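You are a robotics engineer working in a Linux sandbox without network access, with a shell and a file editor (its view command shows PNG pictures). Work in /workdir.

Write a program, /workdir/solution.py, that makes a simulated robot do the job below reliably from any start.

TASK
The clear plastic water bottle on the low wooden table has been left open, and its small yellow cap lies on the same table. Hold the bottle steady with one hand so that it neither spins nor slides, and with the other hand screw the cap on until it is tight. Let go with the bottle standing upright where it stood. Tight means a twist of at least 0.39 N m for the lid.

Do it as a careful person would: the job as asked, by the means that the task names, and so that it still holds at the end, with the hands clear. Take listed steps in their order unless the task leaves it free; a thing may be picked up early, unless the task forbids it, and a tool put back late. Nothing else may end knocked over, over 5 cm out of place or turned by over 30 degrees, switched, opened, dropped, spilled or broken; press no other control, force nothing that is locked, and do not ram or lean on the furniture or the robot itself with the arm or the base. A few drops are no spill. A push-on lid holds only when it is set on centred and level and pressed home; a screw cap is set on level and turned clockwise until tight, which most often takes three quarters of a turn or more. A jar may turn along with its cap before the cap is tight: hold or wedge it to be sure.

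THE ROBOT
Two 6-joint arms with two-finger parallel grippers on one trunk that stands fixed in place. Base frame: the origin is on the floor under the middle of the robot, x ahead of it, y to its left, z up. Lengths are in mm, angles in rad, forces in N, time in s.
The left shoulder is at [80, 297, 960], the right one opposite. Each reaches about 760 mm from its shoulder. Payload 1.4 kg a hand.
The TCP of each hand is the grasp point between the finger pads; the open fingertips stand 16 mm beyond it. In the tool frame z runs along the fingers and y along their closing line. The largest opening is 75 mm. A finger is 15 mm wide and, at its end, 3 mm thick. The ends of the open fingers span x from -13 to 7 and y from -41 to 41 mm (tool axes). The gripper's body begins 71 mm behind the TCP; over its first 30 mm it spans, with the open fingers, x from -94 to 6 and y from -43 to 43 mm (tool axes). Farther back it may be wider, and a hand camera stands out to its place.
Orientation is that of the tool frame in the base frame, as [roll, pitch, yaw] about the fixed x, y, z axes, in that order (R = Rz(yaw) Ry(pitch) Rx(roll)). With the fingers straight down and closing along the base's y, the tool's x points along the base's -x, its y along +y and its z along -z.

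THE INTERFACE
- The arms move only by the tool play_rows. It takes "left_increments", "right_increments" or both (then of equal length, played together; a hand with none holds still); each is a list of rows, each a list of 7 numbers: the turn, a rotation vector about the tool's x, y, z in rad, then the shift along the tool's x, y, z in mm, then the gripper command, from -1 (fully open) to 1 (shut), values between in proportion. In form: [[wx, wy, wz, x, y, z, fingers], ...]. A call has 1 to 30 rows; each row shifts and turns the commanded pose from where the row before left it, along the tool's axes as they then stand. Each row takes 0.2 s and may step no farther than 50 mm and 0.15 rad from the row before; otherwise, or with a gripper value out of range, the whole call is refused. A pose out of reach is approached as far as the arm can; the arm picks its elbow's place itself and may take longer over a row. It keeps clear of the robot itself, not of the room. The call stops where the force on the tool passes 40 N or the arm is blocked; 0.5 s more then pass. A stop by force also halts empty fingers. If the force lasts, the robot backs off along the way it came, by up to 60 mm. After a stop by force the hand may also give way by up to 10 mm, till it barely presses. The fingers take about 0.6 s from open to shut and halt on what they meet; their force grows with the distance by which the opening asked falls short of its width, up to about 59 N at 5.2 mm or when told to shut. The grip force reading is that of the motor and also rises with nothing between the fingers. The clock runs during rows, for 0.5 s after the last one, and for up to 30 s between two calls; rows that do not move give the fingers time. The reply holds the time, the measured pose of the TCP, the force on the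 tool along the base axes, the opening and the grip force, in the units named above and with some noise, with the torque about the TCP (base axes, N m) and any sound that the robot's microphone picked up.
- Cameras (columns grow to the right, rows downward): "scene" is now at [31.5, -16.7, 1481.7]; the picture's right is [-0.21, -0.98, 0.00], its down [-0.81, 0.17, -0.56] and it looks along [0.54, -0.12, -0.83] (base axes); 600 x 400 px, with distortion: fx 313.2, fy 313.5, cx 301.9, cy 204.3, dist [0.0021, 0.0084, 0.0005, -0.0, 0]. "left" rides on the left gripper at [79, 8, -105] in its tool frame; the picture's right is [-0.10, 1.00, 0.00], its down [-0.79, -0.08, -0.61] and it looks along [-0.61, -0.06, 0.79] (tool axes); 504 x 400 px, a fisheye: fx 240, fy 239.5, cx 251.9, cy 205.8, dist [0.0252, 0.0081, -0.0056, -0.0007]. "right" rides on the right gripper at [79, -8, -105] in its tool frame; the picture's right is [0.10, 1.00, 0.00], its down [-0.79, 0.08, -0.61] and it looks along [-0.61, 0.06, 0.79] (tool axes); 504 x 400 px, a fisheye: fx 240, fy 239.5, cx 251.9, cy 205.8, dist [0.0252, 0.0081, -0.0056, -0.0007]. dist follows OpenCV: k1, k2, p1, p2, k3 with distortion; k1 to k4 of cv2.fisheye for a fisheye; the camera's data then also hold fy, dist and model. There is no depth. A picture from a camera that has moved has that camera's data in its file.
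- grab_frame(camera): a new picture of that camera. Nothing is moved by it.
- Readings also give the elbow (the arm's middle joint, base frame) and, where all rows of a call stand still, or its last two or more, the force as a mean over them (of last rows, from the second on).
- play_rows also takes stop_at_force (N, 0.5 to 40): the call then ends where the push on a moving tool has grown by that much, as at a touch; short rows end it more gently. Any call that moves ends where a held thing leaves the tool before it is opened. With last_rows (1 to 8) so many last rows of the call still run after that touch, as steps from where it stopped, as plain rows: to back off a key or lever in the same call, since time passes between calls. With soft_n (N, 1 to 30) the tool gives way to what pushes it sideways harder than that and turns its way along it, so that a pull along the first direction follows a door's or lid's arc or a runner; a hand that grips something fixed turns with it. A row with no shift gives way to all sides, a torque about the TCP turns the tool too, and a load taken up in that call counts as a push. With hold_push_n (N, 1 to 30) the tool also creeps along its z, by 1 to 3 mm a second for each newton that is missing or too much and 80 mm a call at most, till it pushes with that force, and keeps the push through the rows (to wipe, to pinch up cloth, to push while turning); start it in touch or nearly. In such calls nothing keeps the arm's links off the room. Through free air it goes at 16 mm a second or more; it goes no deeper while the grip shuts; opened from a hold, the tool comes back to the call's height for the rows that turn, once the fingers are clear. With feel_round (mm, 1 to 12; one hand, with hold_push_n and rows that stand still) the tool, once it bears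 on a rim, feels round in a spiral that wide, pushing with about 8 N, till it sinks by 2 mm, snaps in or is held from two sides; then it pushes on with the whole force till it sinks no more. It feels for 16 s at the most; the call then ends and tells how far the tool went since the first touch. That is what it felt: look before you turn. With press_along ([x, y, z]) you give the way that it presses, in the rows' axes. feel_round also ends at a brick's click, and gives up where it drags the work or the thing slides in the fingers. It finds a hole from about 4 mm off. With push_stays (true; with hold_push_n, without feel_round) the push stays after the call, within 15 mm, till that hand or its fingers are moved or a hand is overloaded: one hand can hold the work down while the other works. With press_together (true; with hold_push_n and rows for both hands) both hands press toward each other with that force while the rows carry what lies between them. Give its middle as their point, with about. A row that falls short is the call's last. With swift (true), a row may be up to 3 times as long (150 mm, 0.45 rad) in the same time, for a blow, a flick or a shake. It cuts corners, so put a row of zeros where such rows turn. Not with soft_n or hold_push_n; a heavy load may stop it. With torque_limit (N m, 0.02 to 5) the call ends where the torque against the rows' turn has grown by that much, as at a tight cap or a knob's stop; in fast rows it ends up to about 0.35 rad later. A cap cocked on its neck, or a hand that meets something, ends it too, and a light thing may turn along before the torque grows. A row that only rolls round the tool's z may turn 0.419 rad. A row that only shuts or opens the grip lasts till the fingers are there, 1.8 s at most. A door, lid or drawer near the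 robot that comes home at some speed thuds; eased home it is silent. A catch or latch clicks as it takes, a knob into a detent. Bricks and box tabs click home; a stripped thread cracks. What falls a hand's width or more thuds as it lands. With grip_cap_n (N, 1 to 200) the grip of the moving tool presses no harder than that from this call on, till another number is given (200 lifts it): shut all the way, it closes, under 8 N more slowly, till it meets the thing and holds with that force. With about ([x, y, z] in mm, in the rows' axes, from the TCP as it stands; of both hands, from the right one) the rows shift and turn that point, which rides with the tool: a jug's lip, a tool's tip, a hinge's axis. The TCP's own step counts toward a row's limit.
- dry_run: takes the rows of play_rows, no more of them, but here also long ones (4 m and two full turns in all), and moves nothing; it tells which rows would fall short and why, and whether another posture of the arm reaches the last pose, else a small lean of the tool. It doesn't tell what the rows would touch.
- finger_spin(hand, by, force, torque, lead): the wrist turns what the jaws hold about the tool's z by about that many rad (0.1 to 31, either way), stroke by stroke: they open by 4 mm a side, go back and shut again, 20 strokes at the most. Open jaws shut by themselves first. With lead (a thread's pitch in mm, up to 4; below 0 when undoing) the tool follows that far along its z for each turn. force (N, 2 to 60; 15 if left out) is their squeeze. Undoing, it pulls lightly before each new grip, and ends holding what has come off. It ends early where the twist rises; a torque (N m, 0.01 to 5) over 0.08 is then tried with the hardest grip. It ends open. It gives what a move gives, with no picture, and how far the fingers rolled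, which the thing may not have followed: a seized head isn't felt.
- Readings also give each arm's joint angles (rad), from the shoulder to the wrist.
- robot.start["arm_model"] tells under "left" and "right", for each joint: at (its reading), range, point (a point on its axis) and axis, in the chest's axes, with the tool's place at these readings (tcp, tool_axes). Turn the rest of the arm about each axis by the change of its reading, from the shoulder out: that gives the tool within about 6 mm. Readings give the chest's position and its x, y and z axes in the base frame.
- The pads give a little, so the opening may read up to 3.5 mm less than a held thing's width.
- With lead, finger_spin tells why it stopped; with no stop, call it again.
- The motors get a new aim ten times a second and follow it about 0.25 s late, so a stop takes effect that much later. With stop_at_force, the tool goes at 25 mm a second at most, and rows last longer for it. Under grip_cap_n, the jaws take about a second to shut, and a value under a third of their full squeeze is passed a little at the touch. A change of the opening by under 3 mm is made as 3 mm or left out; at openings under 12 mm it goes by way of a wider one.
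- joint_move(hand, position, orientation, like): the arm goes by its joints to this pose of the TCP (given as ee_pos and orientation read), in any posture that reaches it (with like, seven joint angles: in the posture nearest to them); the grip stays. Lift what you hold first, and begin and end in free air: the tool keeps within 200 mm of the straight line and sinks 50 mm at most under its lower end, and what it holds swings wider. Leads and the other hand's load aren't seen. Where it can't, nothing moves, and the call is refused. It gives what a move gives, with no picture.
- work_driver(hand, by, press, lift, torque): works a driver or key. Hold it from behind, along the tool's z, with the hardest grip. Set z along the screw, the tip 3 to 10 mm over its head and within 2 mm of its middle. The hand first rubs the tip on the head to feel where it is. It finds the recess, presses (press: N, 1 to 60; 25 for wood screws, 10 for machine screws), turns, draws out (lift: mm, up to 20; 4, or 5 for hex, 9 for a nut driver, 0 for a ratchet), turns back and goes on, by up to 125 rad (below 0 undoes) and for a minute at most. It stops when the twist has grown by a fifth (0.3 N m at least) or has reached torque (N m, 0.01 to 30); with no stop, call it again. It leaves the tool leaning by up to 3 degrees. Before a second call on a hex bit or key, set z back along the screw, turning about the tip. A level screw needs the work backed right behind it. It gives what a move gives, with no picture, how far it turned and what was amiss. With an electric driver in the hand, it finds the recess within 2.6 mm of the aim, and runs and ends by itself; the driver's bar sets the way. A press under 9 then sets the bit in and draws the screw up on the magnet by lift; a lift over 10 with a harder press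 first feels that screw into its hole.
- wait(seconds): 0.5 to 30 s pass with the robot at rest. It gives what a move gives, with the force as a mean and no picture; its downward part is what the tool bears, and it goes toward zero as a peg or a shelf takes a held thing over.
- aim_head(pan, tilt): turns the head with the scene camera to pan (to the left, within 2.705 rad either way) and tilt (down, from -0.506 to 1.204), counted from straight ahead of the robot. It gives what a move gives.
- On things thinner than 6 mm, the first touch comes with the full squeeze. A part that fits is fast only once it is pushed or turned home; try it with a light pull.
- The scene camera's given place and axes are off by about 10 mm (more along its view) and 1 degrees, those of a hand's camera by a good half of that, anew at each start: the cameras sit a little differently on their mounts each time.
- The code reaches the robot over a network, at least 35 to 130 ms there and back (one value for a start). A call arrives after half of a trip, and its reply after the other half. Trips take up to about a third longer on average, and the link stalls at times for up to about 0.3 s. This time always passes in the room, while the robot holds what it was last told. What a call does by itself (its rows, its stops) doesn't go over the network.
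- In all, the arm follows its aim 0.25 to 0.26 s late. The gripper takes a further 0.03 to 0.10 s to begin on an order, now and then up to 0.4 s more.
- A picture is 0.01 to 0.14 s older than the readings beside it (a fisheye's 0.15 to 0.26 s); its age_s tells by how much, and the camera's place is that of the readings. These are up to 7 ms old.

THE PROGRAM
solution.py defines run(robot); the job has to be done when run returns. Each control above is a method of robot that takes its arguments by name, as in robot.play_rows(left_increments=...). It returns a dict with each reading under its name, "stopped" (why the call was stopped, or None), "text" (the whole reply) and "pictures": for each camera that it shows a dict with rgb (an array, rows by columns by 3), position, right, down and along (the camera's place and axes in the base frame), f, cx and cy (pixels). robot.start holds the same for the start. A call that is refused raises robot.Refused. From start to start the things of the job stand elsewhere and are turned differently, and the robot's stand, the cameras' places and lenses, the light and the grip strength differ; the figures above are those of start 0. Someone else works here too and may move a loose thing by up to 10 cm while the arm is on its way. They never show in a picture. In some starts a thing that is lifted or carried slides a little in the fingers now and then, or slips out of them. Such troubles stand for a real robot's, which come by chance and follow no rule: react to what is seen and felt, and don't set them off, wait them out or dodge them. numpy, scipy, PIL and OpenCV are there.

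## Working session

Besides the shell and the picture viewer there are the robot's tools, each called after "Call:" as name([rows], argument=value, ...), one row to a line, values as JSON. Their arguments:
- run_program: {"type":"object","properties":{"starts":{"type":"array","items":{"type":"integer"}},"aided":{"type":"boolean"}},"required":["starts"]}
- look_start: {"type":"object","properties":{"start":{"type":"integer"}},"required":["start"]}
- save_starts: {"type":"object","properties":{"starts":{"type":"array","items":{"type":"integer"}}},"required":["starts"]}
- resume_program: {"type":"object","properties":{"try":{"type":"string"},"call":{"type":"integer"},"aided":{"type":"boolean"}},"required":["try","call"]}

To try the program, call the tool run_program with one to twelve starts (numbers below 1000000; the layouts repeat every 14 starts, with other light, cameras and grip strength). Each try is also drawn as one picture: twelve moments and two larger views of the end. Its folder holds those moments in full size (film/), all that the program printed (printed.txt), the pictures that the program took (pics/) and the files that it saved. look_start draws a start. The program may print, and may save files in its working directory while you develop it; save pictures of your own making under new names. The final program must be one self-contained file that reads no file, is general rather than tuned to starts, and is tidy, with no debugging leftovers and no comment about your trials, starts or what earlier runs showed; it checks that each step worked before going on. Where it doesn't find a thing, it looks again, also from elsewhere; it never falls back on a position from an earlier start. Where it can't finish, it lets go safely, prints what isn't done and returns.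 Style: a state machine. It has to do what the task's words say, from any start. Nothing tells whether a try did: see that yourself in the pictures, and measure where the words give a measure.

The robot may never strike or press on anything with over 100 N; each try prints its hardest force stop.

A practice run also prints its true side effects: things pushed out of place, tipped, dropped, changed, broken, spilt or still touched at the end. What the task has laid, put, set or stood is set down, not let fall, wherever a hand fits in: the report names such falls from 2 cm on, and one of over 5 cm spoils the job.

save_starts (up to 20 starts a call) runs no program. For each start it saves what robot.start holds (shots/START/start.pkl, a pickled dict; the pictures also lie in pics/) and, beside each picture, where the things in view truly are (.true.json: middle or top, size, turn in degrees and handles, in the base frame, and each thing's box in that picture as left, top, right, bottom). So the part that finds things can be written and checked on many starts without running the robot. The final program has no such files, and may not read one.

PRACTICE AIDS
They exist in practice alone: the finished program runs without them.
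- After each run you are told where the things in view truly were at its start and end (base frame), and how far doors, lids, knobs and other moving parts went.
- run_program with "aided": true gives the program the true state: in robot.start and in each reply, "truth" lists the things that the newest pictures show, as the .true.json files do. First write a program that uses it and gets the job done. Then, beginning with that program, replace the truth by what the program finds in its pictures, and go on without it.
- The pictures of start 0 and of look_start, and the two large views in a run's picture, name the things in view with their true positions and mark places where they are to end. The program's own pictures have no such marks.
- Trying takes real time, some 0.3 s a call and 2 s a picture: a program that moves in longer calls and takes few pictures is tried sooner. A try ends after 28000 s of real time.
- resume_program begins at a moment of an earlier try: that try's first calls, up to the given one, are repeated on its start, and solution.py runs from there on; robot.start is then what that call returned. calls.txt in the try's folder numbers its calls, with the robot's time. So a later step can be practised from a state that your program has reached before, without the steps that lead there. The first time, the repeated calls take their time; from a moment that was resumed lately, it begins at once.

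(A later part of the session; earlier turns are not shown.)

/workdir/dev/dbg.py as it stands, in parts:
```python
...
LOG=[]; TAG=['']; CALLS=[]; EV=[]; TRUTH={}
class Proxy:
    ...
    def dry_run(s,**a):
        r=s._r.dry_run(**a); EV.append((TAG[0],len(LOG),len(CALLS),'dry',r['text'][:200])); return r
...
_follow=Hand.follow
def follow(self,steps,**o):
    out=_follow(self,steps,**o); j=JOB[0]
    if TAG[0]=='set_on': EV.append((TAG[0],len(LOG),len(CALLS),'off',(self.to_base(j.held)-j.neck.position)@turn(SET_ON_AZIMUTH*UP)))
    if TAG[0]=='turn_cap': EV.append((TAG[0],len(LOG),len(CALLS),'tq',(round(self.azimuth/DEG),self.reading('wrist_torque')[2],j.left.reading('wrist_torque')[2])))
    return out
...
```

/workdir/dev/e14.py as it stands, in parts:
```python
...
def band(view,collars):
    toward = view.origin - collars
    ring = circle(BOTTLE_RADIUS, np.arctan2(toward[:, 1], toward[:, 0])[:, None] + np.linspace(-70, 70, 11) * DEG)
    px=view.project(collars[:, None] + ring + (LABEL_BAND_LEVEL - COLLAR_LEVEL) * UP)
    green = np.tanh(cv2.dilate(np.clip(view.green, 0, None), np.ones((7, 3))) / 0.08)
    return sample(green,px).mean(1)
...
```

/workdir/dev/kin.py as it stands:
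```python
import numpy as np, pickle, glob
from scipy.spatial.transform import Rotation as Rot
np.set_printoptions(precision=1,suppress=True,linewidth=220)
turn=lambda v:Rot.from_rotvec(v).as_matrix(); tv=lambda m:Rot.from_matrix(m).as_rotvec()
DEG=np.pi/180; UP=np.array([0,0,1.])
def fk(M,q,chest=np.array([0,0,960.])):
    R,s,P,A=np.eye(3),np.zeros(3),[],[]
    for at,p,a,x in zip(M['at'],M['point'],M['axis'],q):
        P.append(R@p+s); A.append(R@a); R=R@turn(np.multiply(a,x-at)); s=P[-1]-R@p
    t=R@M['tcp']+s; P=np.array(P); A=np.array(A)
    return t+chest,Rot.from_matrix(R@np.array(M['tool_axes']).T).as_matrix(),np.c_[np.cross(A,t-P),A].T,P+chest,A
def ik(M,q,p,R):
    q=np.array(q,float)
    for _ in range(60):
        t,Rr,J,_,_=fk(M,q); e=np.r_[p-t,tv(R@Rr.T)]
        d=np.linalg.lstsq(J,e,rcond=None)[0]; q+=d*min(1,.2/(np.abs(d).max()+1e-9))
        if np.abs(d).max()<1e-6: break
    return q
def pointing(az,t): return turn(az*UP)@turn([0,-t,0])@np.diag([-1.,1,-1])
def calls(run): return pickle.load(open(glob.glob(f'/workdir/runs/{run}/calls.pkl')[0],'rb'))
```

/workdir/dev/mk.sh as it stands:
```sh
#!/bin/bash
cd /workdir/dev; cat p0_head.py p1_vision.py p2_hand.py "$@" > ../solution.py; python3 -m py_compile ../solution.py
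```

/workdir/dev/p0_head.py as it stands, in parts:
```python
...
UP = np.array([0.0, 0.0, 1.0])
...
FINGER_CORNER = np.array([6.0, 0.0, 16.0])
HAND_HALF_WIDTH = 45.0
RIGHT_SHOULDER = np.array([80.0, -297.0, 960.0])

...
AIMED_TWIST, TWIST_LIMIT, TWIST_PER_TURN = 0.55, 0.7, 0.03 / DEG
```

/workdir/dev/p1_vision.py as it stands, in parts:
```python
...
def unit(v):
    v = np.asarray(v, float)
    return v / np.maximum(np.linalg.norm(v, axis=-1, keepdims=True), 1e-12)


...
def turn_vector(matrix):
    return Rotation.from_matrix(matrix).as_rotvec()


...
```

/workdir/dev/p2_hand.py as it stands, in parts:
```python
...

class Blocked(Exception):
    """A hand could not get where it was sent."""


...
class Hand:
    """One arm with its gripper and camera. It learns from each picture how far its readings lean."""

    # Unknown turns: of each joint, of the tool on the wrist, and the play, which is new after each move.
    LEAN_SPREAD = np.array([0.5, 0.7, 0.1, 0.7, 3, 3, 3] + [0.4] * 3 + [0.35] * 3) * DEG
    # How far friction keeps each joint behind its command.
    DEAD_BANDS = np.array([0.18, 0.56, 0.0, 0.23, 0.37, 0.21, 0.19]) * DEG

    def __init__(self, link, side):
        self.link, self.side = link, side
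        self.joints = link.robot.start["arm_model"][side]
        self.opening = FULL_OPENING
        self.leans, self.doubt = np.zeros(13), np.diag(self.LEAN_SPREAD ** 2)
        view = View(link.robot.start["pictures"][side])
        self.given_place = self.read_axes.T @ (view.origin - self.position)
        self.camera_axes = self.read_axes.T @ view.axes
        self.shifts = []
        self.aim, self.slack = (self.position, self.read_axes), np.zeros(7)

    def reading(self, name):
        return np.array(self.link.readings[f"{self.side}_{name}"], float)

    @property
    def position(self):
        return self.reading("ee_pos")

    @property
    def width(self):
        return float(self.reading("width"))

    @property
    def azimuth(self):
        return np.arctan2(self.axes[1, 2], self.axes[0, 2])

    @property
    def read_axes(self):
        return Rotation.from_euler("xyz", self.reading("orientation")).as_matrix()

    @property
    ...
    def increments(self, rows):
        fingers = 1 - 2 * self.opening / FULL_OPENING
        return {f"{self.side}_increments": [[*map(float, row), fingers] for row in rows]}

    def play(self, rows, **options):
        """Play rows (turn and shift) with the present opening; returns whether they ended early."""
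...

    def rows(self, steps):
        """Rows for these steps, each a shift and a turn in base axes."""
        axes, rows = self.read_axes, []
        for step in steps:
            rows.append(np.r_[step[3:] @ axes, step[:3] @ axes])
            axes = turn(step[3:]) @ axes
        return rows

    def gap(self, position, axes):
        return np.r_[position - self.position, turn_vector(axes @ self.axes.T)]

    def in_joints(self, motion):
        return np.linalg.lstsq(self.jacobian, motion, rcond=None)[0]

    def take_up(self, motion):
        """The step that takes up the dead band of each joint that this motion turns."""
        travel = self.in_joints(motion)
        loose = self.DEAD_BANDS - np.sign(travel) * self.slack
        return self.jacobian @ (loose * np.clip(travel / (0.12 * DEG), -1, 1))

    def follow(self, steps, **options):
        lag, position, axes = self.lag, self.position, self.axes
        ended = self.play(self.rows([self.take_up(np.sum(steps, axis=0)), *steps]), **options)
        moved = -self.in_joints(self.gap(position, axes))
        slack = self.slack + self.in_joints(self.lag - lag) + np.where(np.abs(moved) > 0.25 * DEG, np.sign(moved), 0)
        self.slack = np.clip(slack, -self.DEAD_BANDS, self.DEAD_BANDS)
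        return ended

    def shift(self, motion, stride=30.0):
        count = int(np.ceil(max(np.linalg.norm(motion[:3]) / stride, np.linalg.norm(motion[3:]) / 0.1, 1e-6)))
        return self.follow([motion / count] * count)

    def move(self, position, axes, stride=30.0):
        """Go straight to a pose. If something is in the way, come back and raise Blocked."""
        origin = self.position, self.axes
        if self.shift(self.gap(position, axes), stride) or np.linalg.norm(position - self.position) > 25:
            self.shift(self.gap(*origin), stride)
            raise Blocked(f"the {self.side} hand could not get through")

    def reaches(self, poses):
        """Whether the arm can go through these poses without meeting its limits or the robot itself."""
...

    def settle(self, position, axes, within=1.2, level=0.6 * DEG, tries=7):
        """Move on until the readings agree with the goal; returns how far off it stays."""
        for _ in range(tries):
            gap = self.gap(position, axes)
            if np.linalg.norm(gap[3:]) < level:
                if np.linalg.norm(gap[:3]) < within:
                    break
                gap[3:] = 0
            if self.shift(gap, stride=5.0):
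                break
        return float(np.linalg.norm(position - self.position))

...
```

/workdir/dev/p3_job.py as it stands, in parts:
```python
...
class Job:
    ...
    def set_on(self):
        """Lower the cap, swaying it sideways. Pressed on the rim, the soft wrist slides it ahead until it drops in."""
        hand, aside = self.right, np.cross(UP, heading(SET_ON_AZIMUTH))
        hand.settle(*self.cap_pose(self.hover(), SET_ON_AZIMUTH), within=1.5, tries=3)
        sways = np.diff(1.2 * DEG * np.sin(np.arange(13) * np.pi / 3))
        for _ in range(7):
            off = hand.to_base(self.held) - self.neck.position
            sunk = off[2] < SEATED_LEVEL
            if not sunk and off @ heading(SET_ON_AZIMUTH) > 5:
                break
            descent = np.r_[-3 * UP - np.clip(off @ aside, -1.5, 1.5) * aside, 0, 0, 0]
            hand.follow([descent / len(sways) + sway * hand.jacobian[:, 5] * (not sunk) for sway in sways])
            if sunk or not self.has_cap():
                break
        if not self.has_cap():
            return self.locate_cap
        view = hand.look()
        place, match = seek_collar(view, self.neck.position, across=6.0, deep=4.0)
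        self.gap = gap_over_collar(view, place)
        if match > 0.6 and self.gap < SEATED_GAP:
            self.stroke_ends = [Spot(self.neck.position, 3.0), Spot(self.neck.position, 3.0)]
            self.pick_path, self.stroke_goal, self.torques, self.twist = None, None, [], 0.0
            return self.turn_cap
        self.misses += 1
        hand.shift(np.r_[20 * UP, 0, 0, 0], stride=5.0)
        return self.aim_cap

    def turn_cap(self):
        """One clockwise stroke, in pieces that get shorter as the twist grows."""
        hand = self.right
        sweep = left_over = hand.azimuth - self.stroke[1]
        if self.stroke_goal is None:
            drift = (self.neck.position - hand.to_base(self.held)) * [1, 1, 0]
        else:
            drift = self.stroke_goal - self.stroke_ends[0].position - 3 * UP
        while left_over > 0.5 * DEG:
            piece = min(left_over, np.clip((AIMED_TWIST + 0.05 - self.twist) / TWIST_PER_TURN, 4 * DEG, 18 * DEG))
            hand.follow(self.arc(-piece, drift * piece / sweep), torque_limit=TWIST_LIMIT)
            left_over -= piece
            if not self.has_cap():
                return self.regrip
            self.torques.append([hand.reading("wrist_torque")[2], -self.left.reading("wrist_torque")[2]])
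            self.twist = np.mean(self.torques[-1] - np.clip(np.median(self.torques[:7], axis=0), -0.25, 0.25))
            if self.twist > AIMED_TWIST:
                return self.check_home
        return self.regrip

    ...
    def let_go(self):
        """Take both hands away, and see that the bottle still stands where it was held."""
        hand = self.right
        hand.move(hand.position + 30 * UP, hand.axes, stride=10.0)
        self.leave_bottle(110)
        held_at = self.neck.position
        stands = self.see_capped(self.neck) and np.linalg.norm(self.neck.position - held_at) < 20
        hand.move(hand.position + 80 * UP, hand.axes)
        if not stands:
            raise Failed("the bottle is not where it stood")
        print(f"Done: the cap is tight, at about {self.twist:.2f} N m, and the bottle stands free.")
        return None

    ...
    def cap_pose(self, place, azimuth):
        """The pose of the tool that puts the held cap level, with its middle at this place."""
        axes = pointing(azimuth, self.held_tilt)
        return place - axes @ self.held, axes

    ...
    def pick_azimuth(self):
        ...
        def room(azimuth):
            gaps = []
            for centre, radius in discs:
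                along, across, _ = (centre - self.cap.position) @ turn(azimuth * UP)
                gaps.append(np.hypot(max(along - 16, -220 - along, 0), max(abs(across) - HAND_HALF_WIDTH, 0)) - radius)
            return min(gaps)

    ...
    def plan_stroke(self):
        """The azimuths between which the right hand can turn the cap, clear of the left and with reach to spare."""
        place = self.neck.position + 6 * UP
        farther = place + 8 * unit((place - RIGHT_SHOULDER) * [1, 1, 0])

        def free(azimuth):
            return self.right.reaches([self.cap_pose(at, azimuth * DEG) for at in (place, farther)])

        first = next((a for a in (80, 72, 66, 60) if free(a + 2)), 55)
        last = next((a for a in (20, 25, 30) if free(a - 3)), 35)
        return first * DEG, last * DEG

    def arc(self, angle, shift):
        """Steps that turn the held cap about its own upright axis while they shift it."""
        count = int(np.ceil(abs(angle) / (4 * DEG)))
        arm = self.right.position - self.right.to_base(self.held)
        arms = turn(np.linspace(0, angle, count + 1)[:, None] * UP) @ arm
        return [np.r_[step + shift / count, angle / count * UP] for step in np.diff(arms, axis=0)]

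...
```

```bash
cd /workdir/dev; cat > e16.py <<'E'
from kin import *
import sys
st,C=calls(sys.argv[1]); h=sys.argv[2]; M=st['arm_model'][h]
pose=lambda r:(np.array(r[h+'_ee_pos']),Rot.from_euler('xyz',r[h+'_orientation']).as_matrix())
aim=pose(st); qp=np.array(st[h+'_joint angles'])
np.set_printoptions(precision=2)
for i,c in enumerate(C):
    r=c[3]; rows=c[2].get(h+'_increments')
    if not rows: continue
    for row in rows: aim=aim[0]+aim[1]@row[3:6],aim[1]@turn(row[:3])
    p,R=pose(r); q=np.array(r[h+'_joint angles']); J=fk(M,q)[2]
    lag=np.r_[aim[0]-p,tv(aim[1]@R.T)]
    if r['stopped']: aim=p,R
    if eval(sys.argv[3]): print(i,c[0][:6],'lag',lag[:3].round(1),'joint lag',np.delete(np.linalg.lstsq(J,lag,rcond=None)[0]/DEG,2),'dq',np.delete((q-qp)/DEG,2).round(1),'w',r[h+'_width'])
    qp=q
E
python3 e16.py 016_start8 right 'i<125'
```

```text
18 locate lag [-0.2  0.1  0. ] joint lag [ 0.04 -0.07  0.11 -0.09  0.03  0.04] dq [ 0.   0.   0.1  0.   0.  -0.1] w 50.0
19 locate lag [-3.8 -0.3 -5.5] joint lag [ 0.31  0.64  0.31 -0.32  0.08 -0.33] dq [  3.6  11.7   1.1 -21.6   1.5 -18.2] w 50.0
21 take_c lag [-0.7  0.5  0.4] joint lag [ 0.35 -0.09  0.07  0.04  0.53 -0.09] dq [  4.2 -12.9  44.3 -66.1   7.6  -0.2] w 50.0
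22 take_c lag [ 2.1 -1.3 -3.1] joint lag [-0.16  0.89 -0.62 -0.57  0.32 -0.38] dq [ -0.2  34.9 -15.  -20.2   0.5  -0.2] w 50.0
24 take_c lag [-2.6 -3.2 -5.3] joint lag [-0.27  0.66 -0.44  0.68 -0.35 -0.2 ] dq [ -0.7  15.8 -16.5  -0.2  -0.1  -0.6] w 50.0
26 take_c lag [-2.5 -3.3 -5.7] joint lag [-0.32  0.7  -0.72  1.02 -0.45 -0.27] dq [ -0.5   8.6 -12.5   5.1  -0.4   0. ] w 50.0
28 take_c lag [-3.  -3.9 -5.6] joint lag [-0.35  0.67 -0.55  0.89 -0.47 -0.29] dq [ 0.   3.3 -4.1  0.7  0.   0. ] w 50.0
29 take_c lag [-3.3 -3.7 -4.7] joint lag [-0.15  0.54 -0.29  0.63 -0.07 -0.33] dq [-0.2  0.  -0.2  0.4 -0.4  0. ] w 30.4
30 take_c lag [5.8 4.3 6.1] joint lag [ 0.16 -0.72 -0.01 -0.32  0.28 -0.16] dq [ 0.3 -3.   3.9 -0.6  0.6 -0.1] w 31.3
31 take_c lag [5.5 4.2 6.8] joint lag [ 0.21 -0.8   0.19 -0.63  0.53  0.45] dq [ 0.6 -8.3 11.6 -3.6  0.1  0.2] w 30.4
32 take_c lag [3.7 3.8 5.8] joint lag [ 0.34 -0.88  0.03  0.16  0.62  0.48] dq [  0.5 -13.2  14.7  -2.    0.6   0.9] w 30.4
33 take_c lag [-1.  -0.1  2.9] joint lag [ 0.18 -0.72  0.4   0.23  0.34  0.3 ] dq [  0.5 -35.4  15.2  20.7   0.5   0.3] w 30.4
34 find_n lag [-1.7  2.9 -3.8] joint lag [ 0.28  0.79 -0.76  0.31 -0.22 -0.27] dq [  9.7  14.1 -45.1  30.6 -12.6 -13.2] w 30.4
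36 find_n lag [-2.   4.6 -2.6] joint lag [ 0.38  0.66 -0.49 -0.43 -0.2   0.37] dq [ 0.6  6.7 -3.3 -4.5 -0.3  0.2] w 30.4
38 find_n lag [-0.9  5.4 -1.7] joint lag [ 0.32  0.75 -0.86 -0.3  -0.39  0.16] dq [ 0.1  3.7 -0.5 -2.9  0.   0.6] w 30.4
40 aim_ca lag [-0.3  3.5 -3.2] joint lag [ 0.13  0.87 -0.78 -0.38 -0.48 -0.05] dq [ 0.1  2.2 -0.5 -1.9  0.   0. ] w 30.4
41 aim_ca lag [-2.3 -0.4 -6.3] joint lag [ 0.13  0.81 -0.15 -0.29 -0.04 -0.05] dq [-0.1  0.2  0.  -0.3 -0.4 -0.1] w 30.4
42 aim_ca lag [-0.   0.7  0.8] joint lag [ 0.1  -0.11  0.19 -0.35  0.14 -0.15] dq [-0.2 -0.1  0.2 -0.3 -0.3 -0.1] w 30.4
43 aim_ca lag [1.  2.3 4. ] joint lag [ 0.14 -0.36 -0.13  0.09  0.13 -0.13] dq [ 0.1  0.   0.8 -0.8  0.1  0.1] w 30.4
45 aim_ca lag [2.3 2.3 3.2] joint lag [ 0.17 -0.05 -0.95  0.99  0.56 -0.23] dq [ 0.1  0.1 -0.3  0.7  0.6 -0.1] w 30.4
46 aim_ca lag [1.1 1.1 0.3] joint lag [ 0.07  0.21 -0.69  0.57  0.26 -0.04] dq [-0.1  0.  -0.9  1.   0.2 -0.1] w 30.4
48 set_on lag [-1.1 -0.5 -5.5] joint lag [ 0.14  0.81 -0.45  0.06  0.35  0.01] dq [ 0.1  0.4 -0.4 -0.6  0.   0. ] w 30.4
49 set_on lag [-2.5 -0.6 -6.4] joint lag [ 0.29  0.8  -0.27  0.05  0.56  0.06] dq [-0.1  0.5 -0.3 -0.3 -0.2  0. ] w 30.4
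50 set_on lag [-2.3 -1.  -8.9] joint lag [ 0.19  1.19 -0.24 -0.53  0.39  0.18] dq [ 0.2  0.1 -0.3  0.3  0.3  0.1] w 30.4
51 set_on lag [ -2.7  -3.5 -10.3] joint lag [ 0.06  1.16 -0.12 -0.14  0.34 -0.07] dq [-0.1  0.6 -0.4 -1.4 -0.2  0.1] w 30.4
53 set_on lag [0.8 0.4 7.2] joint lag [ 0.1  -1.09  0.41  0.45  0.43 -0.  ] dq [ 0.  -2.2  1.2  2.2  0.1  0. ] w 30.4
54 aim_ca lag [3.7 2.7 9.2] joint lag [-0.02 -1.05  0.58 -0.96  0.18 -0.07] dq [-0.1 -0.2  2.1 -1.4 -0.1 -0.1] w 30.4
56 aim_ca lag [ 1.4  0.1 -0.8] joint lag [-0.05  0.3  -0.52  0.3   0.16  0.08] dq [ 0.   0.1 -0.1 -0.2  0.  -0.1] w 30.4
58 set_on lag [-0.8 -0.8 -5. ] joint lag [ 0.12  0.69 -0.19 -0.26  0.45  0.13] dq [-0.2  0.2 -0.7 -0.4 -0.3 -0.1] w 30.4
59 set_on lag [-1.6 -0.5 -5.3] joint lag [ 0.15  0.71 -0.27 -0.05  0.27  0.16] dq [ 0.3  0.4  0.  -0.5  0.7  0.2] w 30.4
60 set_on lag [-2.2 -0.5 -5.3] joint lag [ 0.26  0.64 -0.16 -0.05  0.45 -0.01] dq [-0.2  0.6 -0.3 -0.5 -0.4  0. ] w 30.4
61 set_on lag [-2.6 -2.2 -5.9] joint lag [0.16 0.53 0.12 0.01 0.45 0.02] dq [ 0.2  0.7 -0.6 -0.2  0.1  0.2] w 30.4
62 set_on lag [-1.3 -2.7 -5.9] joint lag [ 0.07  0.61  0.17 -0.36  0.6   0.11] dq [-0.3  0.3 -0.1 -0.1 -0.4 -0.2] w 30.4
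63 set_on lag [-0.9 -2.8 -7.5] joint lag [-0.01  0.91  0.06 -0.66  0.43  0.03] dq [ 0.3  0.3 -0.2  0.1  0.2  0.1] w 30.4
64 set_on lag [ -2.   -2.6 -10. ] joint lag [ 0.02  1.26 -0.04 -0.8   0.18 -0.05] dq [-0.2  0.1 -0.2 -0.1 -0.2  0. ] w 30.4
66 turn_c lag [-0.6  1.1 -1.6] joint lag [ 0.48  0.43 -0.35 -0.1   1.39  0.49] dq [ 3.5  0.4 -1.2  1.9 14.9 14.8] w 30.4
67 turn_c lag [-0.3  1.5 -1.3] joint lag [ 0.47  0.49 -0.54  0.01  1.3   0.25] dq [ 0.9  0.5 -1.5  2.3  4.2  4.7] w 30.4
68 regrip lag [-0.9  1.9 -1.6] joint lag [ 0.58  0.55 -0.58  0.03  1.42  0.22] dq [-0.1 -0.1  0.1  0.  -0.1  0. ] w 60.5
70 regrip lag [-2.  -1.5 -3.8] joint lag [-0.16  0.45 -0.09  0.2  -0.66 -0.07] dq [ -9.4   2.2 -11.   14.8 -42.8 -48.4] w 60.5
72 regrip lag [-2.1  0.2  2.9] joint lag [ 0.02 -0.82  1.44 -1.2  -0.41  0.36] dq [-0.3 -0.1  3.2 -3.6 -1.6  0.3] w 60.5
73 regrip lag [-1.6  2.3  5.5] joint lag [ 0.2  -0.95  1.01 -0.73 -0.24  0.22] dq [ 0.2 -0.1  1.8 -1.6  0.1  0.1] w 60.5
74 regrip lag [2.6 3.2 9.8] joint lag [-0.01 -1.09  0.1   0.18 -0.35 -0.14] dq [-0.3  0.1 -0.2  0.5 -0.1 -0.1] w 60.5
75 regrip lag [0.2 4.1 9.1] joint lag [ 0.27 -1.03 -0.1   0.71 -0.07  0.25] dq [ 0.2 -0.1 -0.8  0.5  0.   0.1] w 60.5
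76 regrip lag [0.1 4.  8.6] joint lag [ 0.29 -1.05  0.16  0.31  0.04  0.27] dq [ 0.   0.  -0.3  0.4  0.   0. ] w 30.2
77 turn_c lag [1.1 4.3 7. ] joint lag [ 0.34 -0.83  0.75 -1.4   0.59  0.95] dq [  2.9  -2.3   7.4 -10.6  13.4  16.1] w 30.2
78 turn_c lag [1.8 5.2 6.6] joint lag [ 0.32 -0.53  0.33 -1.33  0.5   0.68] dq [ 3.3 -0.6  2.  -3.2 15.3 15.4] w 30.2
79 turn_c lag [-0.3  3.8 -2.6] joint lag [ 0.27  0.71 -0.36 -0.98  0.29  1.23] dq [ 3.1  1.1 -3.   4.6 14.7 14.8] w 30.2
80 turn_c lag [-0.2  3.6 -2.7] joint lag [ 0.23  0.69 -0.2  -1.24  0.22  1.08] dq [ 0.3  0.2 -0.7  1.   1.1  1.4] w 30.1
81 regrip lag [-0.5  3.6 -3.2] joint lag [ 0.26  0.75 -0.18 -1.29  0.3   1.36] dq [ 0.  -0.1  0.   0.   0.  -0.2] w 60.1
83 regrip lag [-2.3 -1.7 -3.3] joint lag [-0.14  0.28  0.16  0.08 -0.59  0.02] dq [ -9.5   1.8  -7.6   9.1 -44.1 -46.8] w 60.1
85 regrip lag [0.8 1.4 7.7] joint lag [-0.04 -1.17  0.94 -0.56 -0.4  -0.22] dq [-0.3 -0.1  3.5 -3.5 -0.3  0.2] w 60.1
86 regrip lag [ 2.2  3.7 10.5] joint lag [ 0.06 -1.16  0.06  0.31 -0.34 -0.12] dq [ 0.   0.  -0.5  1.9 -0.2 -1.3] w 60.1
87 regrip lag [-3.2 -0.1 -1.7] joint lag [ 0.14 -0.    0.36 -0.06 -0.15  0.23] dq [ 0.   0.  -1.3  1.2 -0.1 -0.1] w 60.1
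88 regrip lag [-4.3 -1.5 -4.5] joint lag [ 0.08  0.04  1.26 -1.23 -0.27  0.04] dq [ 0.   0.1  0.  -0.1  0.   0. ] w 60.1
89 regrip lag [-4.8 -3.1 -5.7] joint lag [-0.    0.03  1.59 -1.39 -0.26  0.06] dq [ 0.1  0.   0.3 -0.5  0.1  0. ] w 60.1
90 regrip lag [-5.  -2.9 -5.2] joint lag [ 0.05  0.05  1.18 -0.67 -0.19 -0.02] dq [-0.1  0.   0.3 -0.6 -0.1  0. ] w 30.1
91 turn_c lag [-0.4  1.4  3.7] joint lag [ 0.32 -0.72  1.09 -1.26  0.8   0.51] dq [  3.1  -2.5   7.4 -10.7  13.6  16.4] w 30.1
92 turn_c lag [0.1 2.1 2.7] joint lag [ 0.29 -0.32  0.73 -1.43  0.68  0.5 ] dq [ 3.6 -0.4  1.9 -3.1 15.5 15.1] w 30.1
93 turn_c lag [-1.3  0.8 -5.7] joint lag [ 0.26  0.92 -0.16 -0.9   0.65  0.97] dq [ 3.1  1.  -3.1  4.6 14.7 14.9] w 30.1
94 turn_c lag [-1.1  0.7 -5.8] joint lag [ 0.32  0.96 -0.15 -0.99  0.87  0.87] dq [ 0.2  0.1 -0.4  0.5  0.7  1.1] w 30.1
95 regrip lag [-1.7  1.  -6.3] joint lag [ 0.39  1.02 -0.2  -0.94  0.92  1.02] dq [-0.1 -0.1  0.   0.1 -0.1 -0.2] w 60.1
97 regrip lag [-2.5 -2.3 -3.5] joint lag [-0.15  0.29  0.01  0.52 -0.51 -0.14] dq [ -9.6   2.   -8.   10.6 -43.4 -46.5] w 60.1
99 regrip lag [0.9 0.  6.5] joint lag [-0.13 -1.15  1.21 -0.82 -0.25  0.07] dq [ 0.  -0.1  2.3 -1.9 -0.3 -0.2] w 60.1
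100 regrip lag [0.5 0.9 7.6] joint lag [-0.04 -1.23  1.01 -0.47 -0.24  0.18] dq [-0.1  0.   0.3 -0.6  0.  -0.1] w 30.2
101 turn_c lag [1.4 1.7 6.2] joint lag [ 0.12 -0.87  0.75 -0.86  0.46  0.59] dq [  3.1  -2.3   7.3 -10.4  13.8  16.7] w 30.2
102 turn_c lag [1.8 3.1 5.2] joint lag [ 0.13 -0.52  0.62 -1.43  0.41  0.83] dq [ 3.4 -0.4  1.5 -2.4 15.2 15. ] w 30.2
103 turn_c lag [1.1 4.  1.6] joint lag [ 0.22  0.14 -0.03 -1.14  0.39  0.96] dq [ 3.1  0.9 -3.3  5.1 14.7 15.4] w 30.2
104 regrip lag [-0.5  1.4 -0.2] joint lag [ 0.18  0.16 -0.2  -0.01  0.38  0.82] dq [ 0.1  0.   0.  -0.9  0.   0.1] w 60.3
106 regrip lag [-2.1 -2.5 -4.6] joint lag [-0.17  0.49 -0.18  0.56 -0.48 -0.09] dq [ -9.7   1.1  -8.3  12.2 -43.9 -46.9] w 60.3
108 regrip lag [-4.9 -4.1 -6.9] joint lag [-0.16  0.25  1.27 -0.9  -0.64 -0.25] dq [-0.2  0.8  1.9 -2.6  0.  -0.1] w 60.3
109 regrip lag [-0.   2.   6.4] joint lag [ 0.08 -1.01  0.89 -0.65 -0.24  0.1 ] dq [ 0.   0.   1.4 -1.2 -0.2  0. ] w 60.3
110 regrip lag [1.8 3.8 9.4] joint lag [ 0.11 -1.07  0.19 -0.   -0.21  0.1 ] dq [ 0.   0.  -0.4  0.9  0.   0. ] w 60.3
111 regrip lag [-1.8  0.7  0.8] joint lag [ 0.11 -0.23  0.34 -0.16 -0.16  0.27] dq [ 0.   0.  -0.8  0.6  0.  -0.1] w 60.3
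112 regrip lag [-1.4 -0.1  0.4] joint lag [-0.02 -0.15  0.26 -0.03 -0.34  0.13] dq [ 0.1  0.  -0.1  0.1  0.1  0. ] w 30.2
113 turn_c lag [1.7 2.8 6.1] joint lag [ 0.26 -0.82  0.95 -1.52  0.66  0.3 ] dq [  2.8  -2.4   7.2 -10.6  13.2  16.7] w 30.2
114 turn_c lag [2.5 3.  5.3] joint lag [ 0.19 -0.51  0.8  -1.94  0.78  0.85] dq [ 3.4 -0.4  1.9 -3.2 15.  14.6] w 30.2
115 turn_c lag [4.4 5.7 4.9] joint lag [ 0.22  0.12 -0.62 -1.03  0.92  1.02] dq [ 3.3  0.8 -2.7  4.3 14.8 15.3] w 30.2
116 turn_c lag [4.3 6.  5. ] joint lag [ 0.23  0.06 -0.4  -1.37  0.88  1.06] dq [ 0.2  0.2 -0.6  0.9  0.9  0.9] w 30.2
117 regrip lag [4.3 6.1 4.7] joint lag [ 0.23  0.12 -0.44 -1.39  0.88  1.18] dq [-0.1 -0.1  0.   0.  -0.1 -0.2] w 60.3
119 regrip lag [-3.2 -3.1 -5.4] joint lag [-0.05  0.31  0.32  0.29 -0.09 -0.1 ] dq [ -9.6   1.   -7.6   8.7 -43.6 -46.5] w 60.3
120 regrip lag [-3.6  0.6 -1.7] joint lag [ 0.43  0.1  -0.18  0.8   0.5   0.43] dq [ 10.   -1.8   9.6 -12.   45.   45.6] w 60.3
121 stand_ lag [-3.4 -0.4 -2.4] joint lag [ 0.38  0.16 -0.19  0.92  0.63  0.52] dq [ 0.1 -0.1 -0.1  0.   0.   0. ] w 60.3
122 stand_ lag [-3.4 -0.2  5.5] joint lag [ 0.4  -1.14  0.86  0.36  0.62  0.23] dq [ 0.  -9.8  1.7  8.3  0.   0.2] w 60.3
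```

```bash
cd /workdir/dev; cat > e17.py <<'E'
from kin import *
import sys,os
np.set_printoptions(precision=2)
for h in ('right','left'):
  ALL=[]
  for run in sorted(os.path.basename(x) for x in glob.glob('/workdir/runs/01[456]_*')):
    st,C=calls(run); M=st['arm_model'][h]
    pose=lambda r:(np.array(r[h+'_ee_pos']),Rot.from_euler('xyz',r[h+'_orientation']).as_matrix())
    aim=pose(st); D=[]; qp=np.array(st[h+'_joint angles'])
    for i,c in enumerate(C):
        r=c[3]; rows=c[2].get(h+'_increments')
        if not rows: continue
        for row in rows: aim=aim[0]+aim[1]@row[3:6],aim[1]@turn(row[:3])
        p,R=pose(r); q=np.array(r[h+'_joint angles']); J=fk(M,q)[2]
        lag=np.linalg.lstsq(J,np.r_[aim[0]-p,tv(aim[1]@R.T)],rcond=None)[0]/DEG
        if r['stopped'] or 'reach' in r['text']: break
        last=np.linalg.lstsq(J,np.r_[R@rows[-1][3:6],R@rows[-1][:3]],rcond=None)[0]/DEG
        if c[0] not in('set_on','turn_cap','let_go') and np.abs(q-qp).max()>4*DEG: D.append(np.r_[last,lag])
        qp=q
    D=np.array(D); s=''
    for j in (0,1,3,4,5,6):
        a=D[D[:,j]>.4,7+j]; b=D[D[:,j]<-.4,7+j]
        m=lambda x: np.median(x) if len(x) else np.nan
        s+=f' | {m(a):5.2f} {m(b):5.2f}'
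    print(h,run,s); ALL.append(D)
  D=np.vstack(ALL)
  for j in (0,1,3,4,5,6):
    a=D[D[:,j]>.4,7+j]; b=D[D[:,j]<-.4,7+j]; print(j,len(a),len(b),np.round([a.mean(),a.std(),b.mean(),b.std()],2))
E
python3 e17.py 2>&1 | grep -v Warn | grep -v '^left 01[45]'
```

```text
right 014_start10  |  0.12 -0.32 |  0.69 -0.91 |  0.45 -0.53 |  0.71 -0.25 |  0.27 -0.50 |  0.17 -0.45
right 014_start3  |  0.06 -0.36 |  0.59 -0.78 | -0.04 -0.39 |  0.28 -0.28 |  0.21 -0.46 |   nan -0.34
right 015_start0  | -0.03 -0.40 |  0.72 -0.82 |  0.25 -0.49 |  0.76 -0.32 |  0.02 -0.71 |   nan -0.41
right 015_start1  |  0.07 -0.51 |  0.44 -0.92 |  0.31 -0.23 |  0.80 -0.64 |  0.38 -0.60 |   nan -0.44
right 015_start2  |  0.23 -0.07 |  0.57 -0.72 |  0.34 -0.40 |  0.57 -0.39 |  0.20 -0.24 |  0.33 -0.56
right 015_start3  |  0.28 -0.23 |  0.47 -0.86 |  0.35 -0.16 |  0.38 -0.53 |  0.47 -0.35 |   nan -0.15
right 015_start4  |  0.35 -0.37 |  0.63 -1.01 |  0.43 -0.22 |  0.45 -0.58 | -0.07 -0.66 |  0.31 -0.44
right 015_start5  |  0.20 -0.33 |  0.49 -1.09 |  0.56 -0.19 |  0.74 -0.49 |  0.36 -0.37 |   nan -0.42
right 016_start11  |  0.23 -0.22 |  0.93   nan |   nan -0.92 |  3.33 -0.00 |  0.44 -0.43 | -0.04 -0.19
right 016_start12  |  0.18 -0.28 |  0.72 -0.76 |  0.11 -0.39 |  0.71 -0.49 |  0.06 -0.39 |   nan -0.37
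right 016_start6  |  0.27 -0.35 |  0.68 -0.79 | -0.02 -0.52 |  0.58 -0.46 |  0.29 -0.45 |   nan -0.47
right 016_start7  |  0.07 -0.23 |  0.71 -0.71 |  0.17 -0.54 |  0.68 -0.53 |  0.10 -0.43 |  0.02 -0.42
right 016_start8  |  0.33 -0.15 |  0.57 -0.84 |  0.13 -0.31 |  0.36 -0.43 |  0.52 -0.49 |  0.43 -0.10
right 016_start9  |  0.31 -0.11 |  0.52 -0.69 |  0.44 -0.19 |  0.15 -0.41 |  0.59 -0.19 |   nan -0.29
0 42 81 [ 0.2   0.19 -0.27  0.13]
1 190 61 [ 0.54  0.51 -0.79  0.33]
3 89 176 [ 0.22  0.48 -0.4   0.84]
4 142 107 [ 0.57  0.71 -0.39  0.41]
5 29 97 [ 0.31  0.22 -0.43  0.22]
6 10 106 [ 0.23  0.2  -0.35  0.21]
left 016_start11  |  0.38 -0.23 |  0.59  0.33 | -0.29 -0.28 |  0.42 -0.27 |  0.32 -0.43 |  0.34 -0.45
left 016_start12  |  0.39 -0.25 |  0.58 -0.54 |  0.13 -0.26 |  0.75 -0.49 |  0.40 -0.55 |  0.56 -0.24
left 016_start6  |  0.22 -0.27 |  0.83   nan |   nan -0.66 |  0.44 -0.17 |  0.28 -0.48 |  0.46 -0.73
left 016_start7  |  0.19 -0.10 |  0.60   nan |   nan -0.33 |  0.10 -0.16 |  0.39 -0.28 |  0.12  0.01
left 016_start8  |  0.25 -0.01 |  0.75 -0.41 |  0.56 -0.44 | -0.26 -0.31 |  0.30 -0.40 |  0.53 -0.07
left 016_start9  |  0.16 -0.13 |  0.65   nan |   nan -0.41 |  0.06 -0.21 |  0.46 -0.55 |  0.22 -0.23
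0 57 28 [ 0.23  0.14 -0.15  0.13]
1 82 7 [ 0.6   0.23 -0.41  0.39]
3 9 86 [ 0.06  0.33 -0.36  0.38]
4 40 51 [ 0.39  0.47 -0.16  0.68]
5 49 33 [ 0.37  0.21 -0.46  0.19]
6 59 29 [ 0.28  0.36 -0.28  0.29]
```

```bash
cd /workdir/dev; cp p2_hand.py p2_hand_v1.bak; python3 - <<'E'
s=open('p2_hand.py').read()
def rep(a,b):
    global s
    assert s.count(a)==1,(a,s.count(a)); s=s.replace(a,b)
rep("[0.18, 0.56, 0.0, 0.23, 0.37, 0.21, 0.19]","[0.22, 0.65, 0.0, 0.3, 0.45, 0.35, 0.28]")
rep('''    @property
    def jacobian(self):
        """The tool's shift and turn for a turn of each joint."""
        rotation, shift, points, axes = np.eye(3), np.zeros(3), [], []
        for at, point, axis, angle in zip(self.joints["at"], self.joints["point"], self.joints["axis"],
                                          self.reading("joint angles")):
''','''    @property
    def jacobian(self):
        return self.jacobian_at(self.reading("joint angles"))

    def jacobian_at(self, angles):
        """The tool's shift and turn for a turn of each joint."""
        rotation, shift, points, axes = np.eye(3), np.zeros(3), [], []
        for at, point, axis, angle in zip(self.joints["at"], self.joints["point"], self.joints["axis"], angles):
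''')
a=s.index('    def rows(self, steps):'); b=s.index('    def settle(')
s=s[:a]+'''    def rows(self, steps):
        """Rows for these steps, each a shift and a turn in base axes."""
        axes, rows = self.aim[1], []
        for step in steps:
            rows.append(np.r_[step[3:] @ axes, step[:3] @ axes])
            axes = turn(step[3:]) @ axes
        return rows

    def gap(self, position, axes):
        return np.r_[position - self.position, turn_vector(axes @ self.axes.T)]

    def follow(self, steps, afresh=False, **options):
        """Go along these steps, each joint's command leading by its dead band.

        The lag that has built up is kept, and with it any push, unless the move starts afresh.
        """
        start, lag = self.reading("joint angles"), in_joints(self.jacobian, self.lag)
        angles, jacobian, slack = start, self.jacobian, lag if afresh else self.slack
        commands = []
        for step in steps:
            lead, travel = jacobian @ slack, in_joints(jacobian, step)
            angles = angles + travel
            slack = slack + (self.DEAD_BANDS * np.sign(travel) - slack) * np.minimum(np.abs(travel) / (0.12 * DEG), 1)
            jacobian = self.jacobian_at(angles)
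            commands += divided(step + jacobian @ slack - lead, 45.0, 0.14)
        ended = self.play(self.rows(commands), **options)
        stuck = np.abs(self.reading("joint angles") - start) < 0.25 * DEG
        slack = np.where(stuck, self.slack + in_joints(self.jacobian, self.lag) - lag, slack)
        self.slack = np.clip(slack, -self.DEAD_BANDS, self.DEAD_BANDS)
        return ended

    def shift(self, motion, stride=30.0, afresh=True):
        return self.follow(divided(motion, stride, 0.1), afresh)

    def move(self, position, axes, stride=30.0):
        """Go straight to a pose. If something is in the way, come back and raise Blocked."""
        origin = self.position, self.axes
        if self.shift(self.gap(position, axes), stride) or np.linalg.norm(position - self.position) > 25:
            self.shift(self.gap(*origin), stride)
            raise Blocked(f"the {self.side} hand could not get through")

    def reaches(self, poses):
        """Whether the arm can go through these poses without meeting its limits or the robot itself."""
        before = [(self.position, self.axes), *poses]
        steps = [np.r_[end[0] - start[0], turn_vector(end[1] @ start[1].T)] for start, end in zip(before, poses)]
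        steps[0] -= self.lag
        return "fall short" not in self.link.robot.dry_run(**self.increments(self.rows(steps)))["text"]

'''+s[b:]
rep("if self.shift(gap, stride=5.0):","if self.shift(gap, stride=5.0, afresh=False):")
rep('''class Blocked(Exception):''','''def divided(motion, stride, angle):
    """A shift and turn as equal steps of at most this size."""
    count = int(np.ceil(max(np.linalg.norm(motion[:3]) / stride, np.linalg.norm(motion[3:]) / angle, 1e-6)))
    return [motion / count] * count


def in_joints(jacobian, motion):
    return np.linalg.lstsq(jacobian, motion, rcond=None)[0]


class Blocked(Exception):''')
open('p2_hand.py','w').write(s)

s=open('p3_job.py').read()
rep("sways = np.diff(1.2 * DEG","sways = np.diff(1.0 * DEG")
rep("hand.follow(self.arc(-piece, drift * piece / sweep), torque_limit=TWIST_LIMIT)",
    "afresh = left_over == sweep and self.twist < 0.15\n            hand.follow(self.arc(-piece, drift * piece / sweep), afresh, torque_limit=TWIST_LIMIT)")
rep('''            gaps = []
''','''            gaps = [self.home[0] + FAR_ROOM - self.cap.position[0] - WRIST_SWING * (1 - np.cos(azimuth))]
''')
rep('''        farther = place + 8 * unit((place - RIGHT_SHOULDER) * [1, 1, 0])

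        def free(azimuth):
            return self.right.reaches([self.cap_pose(at, azimuth * DEG) for at in (place, farther)])

        first = next((a for a in (80, 72, 66, 60) if free(a + 2)), 55)
        last = next((a for a in (20, 25, 30) if free(a - 3)), 35)
        return first * DEG, last * DEG
''','''
        def free(azimuth, spare):
            return self.right.reaches([self.cap_pose(at, azimuth * DEG) for at in (place, place + spare)])

        first = next((a for a in (80, 72, 66, 60) if free(a + 2, 8 * unit(place - RIGHT_SHOULDER))), 55)
        last = next((a for a in (20, 25, 30, 35, 40) if free(a - 3, np.array([-4, 8, 8]))), 45)
        return first * DEG, last * DEG
''')
rep('''        hand.move(hand.position + 30 * UP, hand.axes, stride=10.0)
''','''        hand.move(*self.cap_pose(self.neck.position + 42 * UP, np.mean(self.stroke)), stride=5.0)
''')
open('p3_job.py','w').write(s)
s=open('p0_head.py').read()
rep("HAND_HALF_WIDTH = 45.0\n","HAND_HALF_WIDTH, WRIST_SWING = 45.0, 90.0\nFAR_ROOM = 70.0  # how far beyond the cap's first place the arm may reach\n")
open('p0_head.py','w').write(s)
s=open('dbg.py').read()
rep('''def follow(self,steps,**o):
    out=_follow(self,steps,**o); j=JOB[0]
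''','''def follow(self,steps,afresh=False,**o):
    goal=self.position+np.sum(steps,0)[:3]
    out=_follow(self,steps,afresh,**o); j=JOB[0]
    if afresh: EV.append((TAG[0],len(LOG),len(CALLS),'miss',self.position-goal))
''')
open('dbg.py','w').write(s)
E
./mk.sh p3_job.py dbg.py
```

```text
(no output)
```

Call:
run_program(starts=[8,11,12,3], aided=true)

```text
start 8: the program ran to its end; ended at 198 s after 170 calls; force stops 0; side effects: none; picture: runs/017_start8/film.png
truly, at the start (base frame, mm): water bottle middle [457.0, 117.0, 556.0], turned -154.0 degrees; lid middle [440.0, -70.0, 456.0], turned 180.0 degrees; storage bin lid middle [722.0, -35.0, 645.0], turned 180.0 degrees; paper bundle middle [723.0, -155.0, 540.0], turned -89.0 degrees
truly, at the end (base frame, mm): water bottle middle [459.0, 116.0, 556.0], turned -151.0 degrees; lid middle [459.0, 116.0, 660.0], turned -54.0 degrees; storage bin lid middle [722.0, -35.0, 645.0], turned 180.0 degrees; paper bundle middle [724.0, 88.0, 566.0], turned -88.0 degrees; paper bundle middle [721.0, 88.0, 546.0], turned -90.0 degrees; paper bundle middle [720.0, 86.0, 525.0], turned -90.0 degrees; paper bundle middle [725.0, 89.0, 506.0], turned -90.0 degrees; paper bundle middle [722.0, 89.0, 485.0], turned -90.0 degrees; storage bin middle [722.0, -35.0, 550.0], turned 180.0 degrees; paper bundle middle [723.0, 87.0, 463.0], turned -89.0 degrees; paper bundle middle [723.0, -155.0, 540.0], turned -89.0 degrees; paper bundle middle [720.0, -156.0, 515.0], turned -91.0 degrees
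Done: the cap is tight, at about 0.57 N m, and the bottle stands free.
.. S S T T T T T turn_cap check_home let_go

start 11: the program ran to its end; ended at 154 s after 130 calls; force stops 0; side effects: none; picture: runs/017_start11/film.png
truly, at the start (base frame, mm): water bottle middle [466.0, -34.0, 556.0], turned -90.0 degrees; lid middle [490.0, -120.0, 456.0], turned 180.0 degrees
truly, at the end (base frame, mm): water bottle middle [468.0, -35.0, 556.0], turned -88.0 degrees; lid middle [468.0, -35.0, 660.0], turned -54.0 degrees; storage bin lid middle [772.0, -85.0, 645.0], turned 180.0 degrees; paper bundle middle [774.0, 38.0, 566.0], turned -88.0 degrees; paper bundle middle [771.0, 38.0, 546.0], turned -90.0 degrees; paper bundle middle [770.0, 36.0, 525.0], turned -90.0 degrees; storage bin middle [772.0, -85.0, 550.0], turned 180.0 degrees; paper bundle middle [773.0, -207.0, 564.0], turned -88.0 degrees; paper bundle middle [775.0, 39.0, 506.0], turned -90.0 degrees; paper bundle middle [773.0, -205.0, 540.0], turned -89.0 degrees; paper bundle middle [772.0, 39.0, 485.0], turned -90.0 degrees; paper bundle middle [770.0, -206.0, 515.0], turned -91.0 degrees; paper bundle middle [773.0, 37.0, 463.0], turned -89.0 degrees
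Done: the cap is tight, at about 0.59 N m, and the bottle stands free.
.. S T T T T turn_cap check_home let_go

start 12: the program ran to its end; ended at 202 s after 187 calls; force stops 0; side effects: none; picture: runs/017_start12/film.png
truly, at the start (base frame, mm): water bottle middle [447.0, 155.0, 556.0], turned -126.0 degrees; lid middle [440.0, -70.0, 456.0], turned 180.0 degrees; storage bin lid middle [722.0, -35.0, 645.0], turned 180.0 degrees; paper bundle middle [721.0, 88.0, 546.0], turned -90.0 degrees
truly, at the end (base frame, mm): water bottle middle [447.0, 156.0, 556.0], turned -121.0 degrees; lid middle [447.0, 156.0, 660.0], turned -46.0 degrees; paper bundle middle [724.0, 88.0, 566.0], turned -88.0 degrees; storage bin lid middle [722.0, -35.0, 645.0], turned 180.0 degrees; paper bundle middle [721.0, 88.0, 546.0], turned -90.0 degrees; paper bundle middle [720.0, 86.0, 525.0], turned -90.0 degrees; paper bundle middle [725.0, 89.0, 506.0], turned -90.0 degrees; paper bundle middle [722.0, 89.0, 485.0], turned -90.0 degrees; storage bin middle [722.0, -35.0, 550.0], turned 180.0 degrees; paper bundle middle [723.0, 87.0, 463.0], turned -89.0 degrees
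Done: the cap is tight, at about 0.56 N m, and the bottle stands free.
.. S T regrip T T T T T T T turn_cap check_home let_go

start 3: the program ran to its end; ended at 266 s after 231 calls; force stops 0; side effects: none; picture: runs/017_start3/film.png
truly, at the start (base frame, mm): water bottle middle [491.0, 176.0, 556.0], turned 158.0 degrees; lid middle [490.0, -70.0, 456.0], turned 180.0 degrees; storage bin lid middle [772.0, -35.0, 645.0], turned 180.0 degrees
truly, at the end (base frame, mm): water bottle middle [493.0, 174.0, 556.0], turned 158.0 degrees; lid middle [493.0, 174.0, 660.0], turned -57.0 degrees; paper bundle middle [774.0, 88.0, 566.0], turned -88.0 degrees; paper bundle middle [771.0, 88.0, 546.0], turned -90.0 degrees; storage bin lid middle [772.0, -35.0, 645.0], turned 180.0 degrees; paper bundle middle [770.0, 86.0, 525.0], turned -90.0 degrees; paper bundle middle [775.0, 89.0, 506.0], turned -90.0 degrees; paper bundle middle [772.0, 89.0, 485.0], turned -90.0 degrees; paper bundle middle [773.0, 87.0, 463.0], turned -89.0 degrees; storage bin middle [772.0, -35.0, 550.0], turned 180.0 degrees
Done: the cap is tight, at about 0.62 N m, and the bottle stands free.
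survey locate_bottle hold_bottle locate_bottle hold_bottle locate_bottle hold_bottle locate_cap take_cap find_neck S S T T T regrip T T T turn_cap check_home let_go
```

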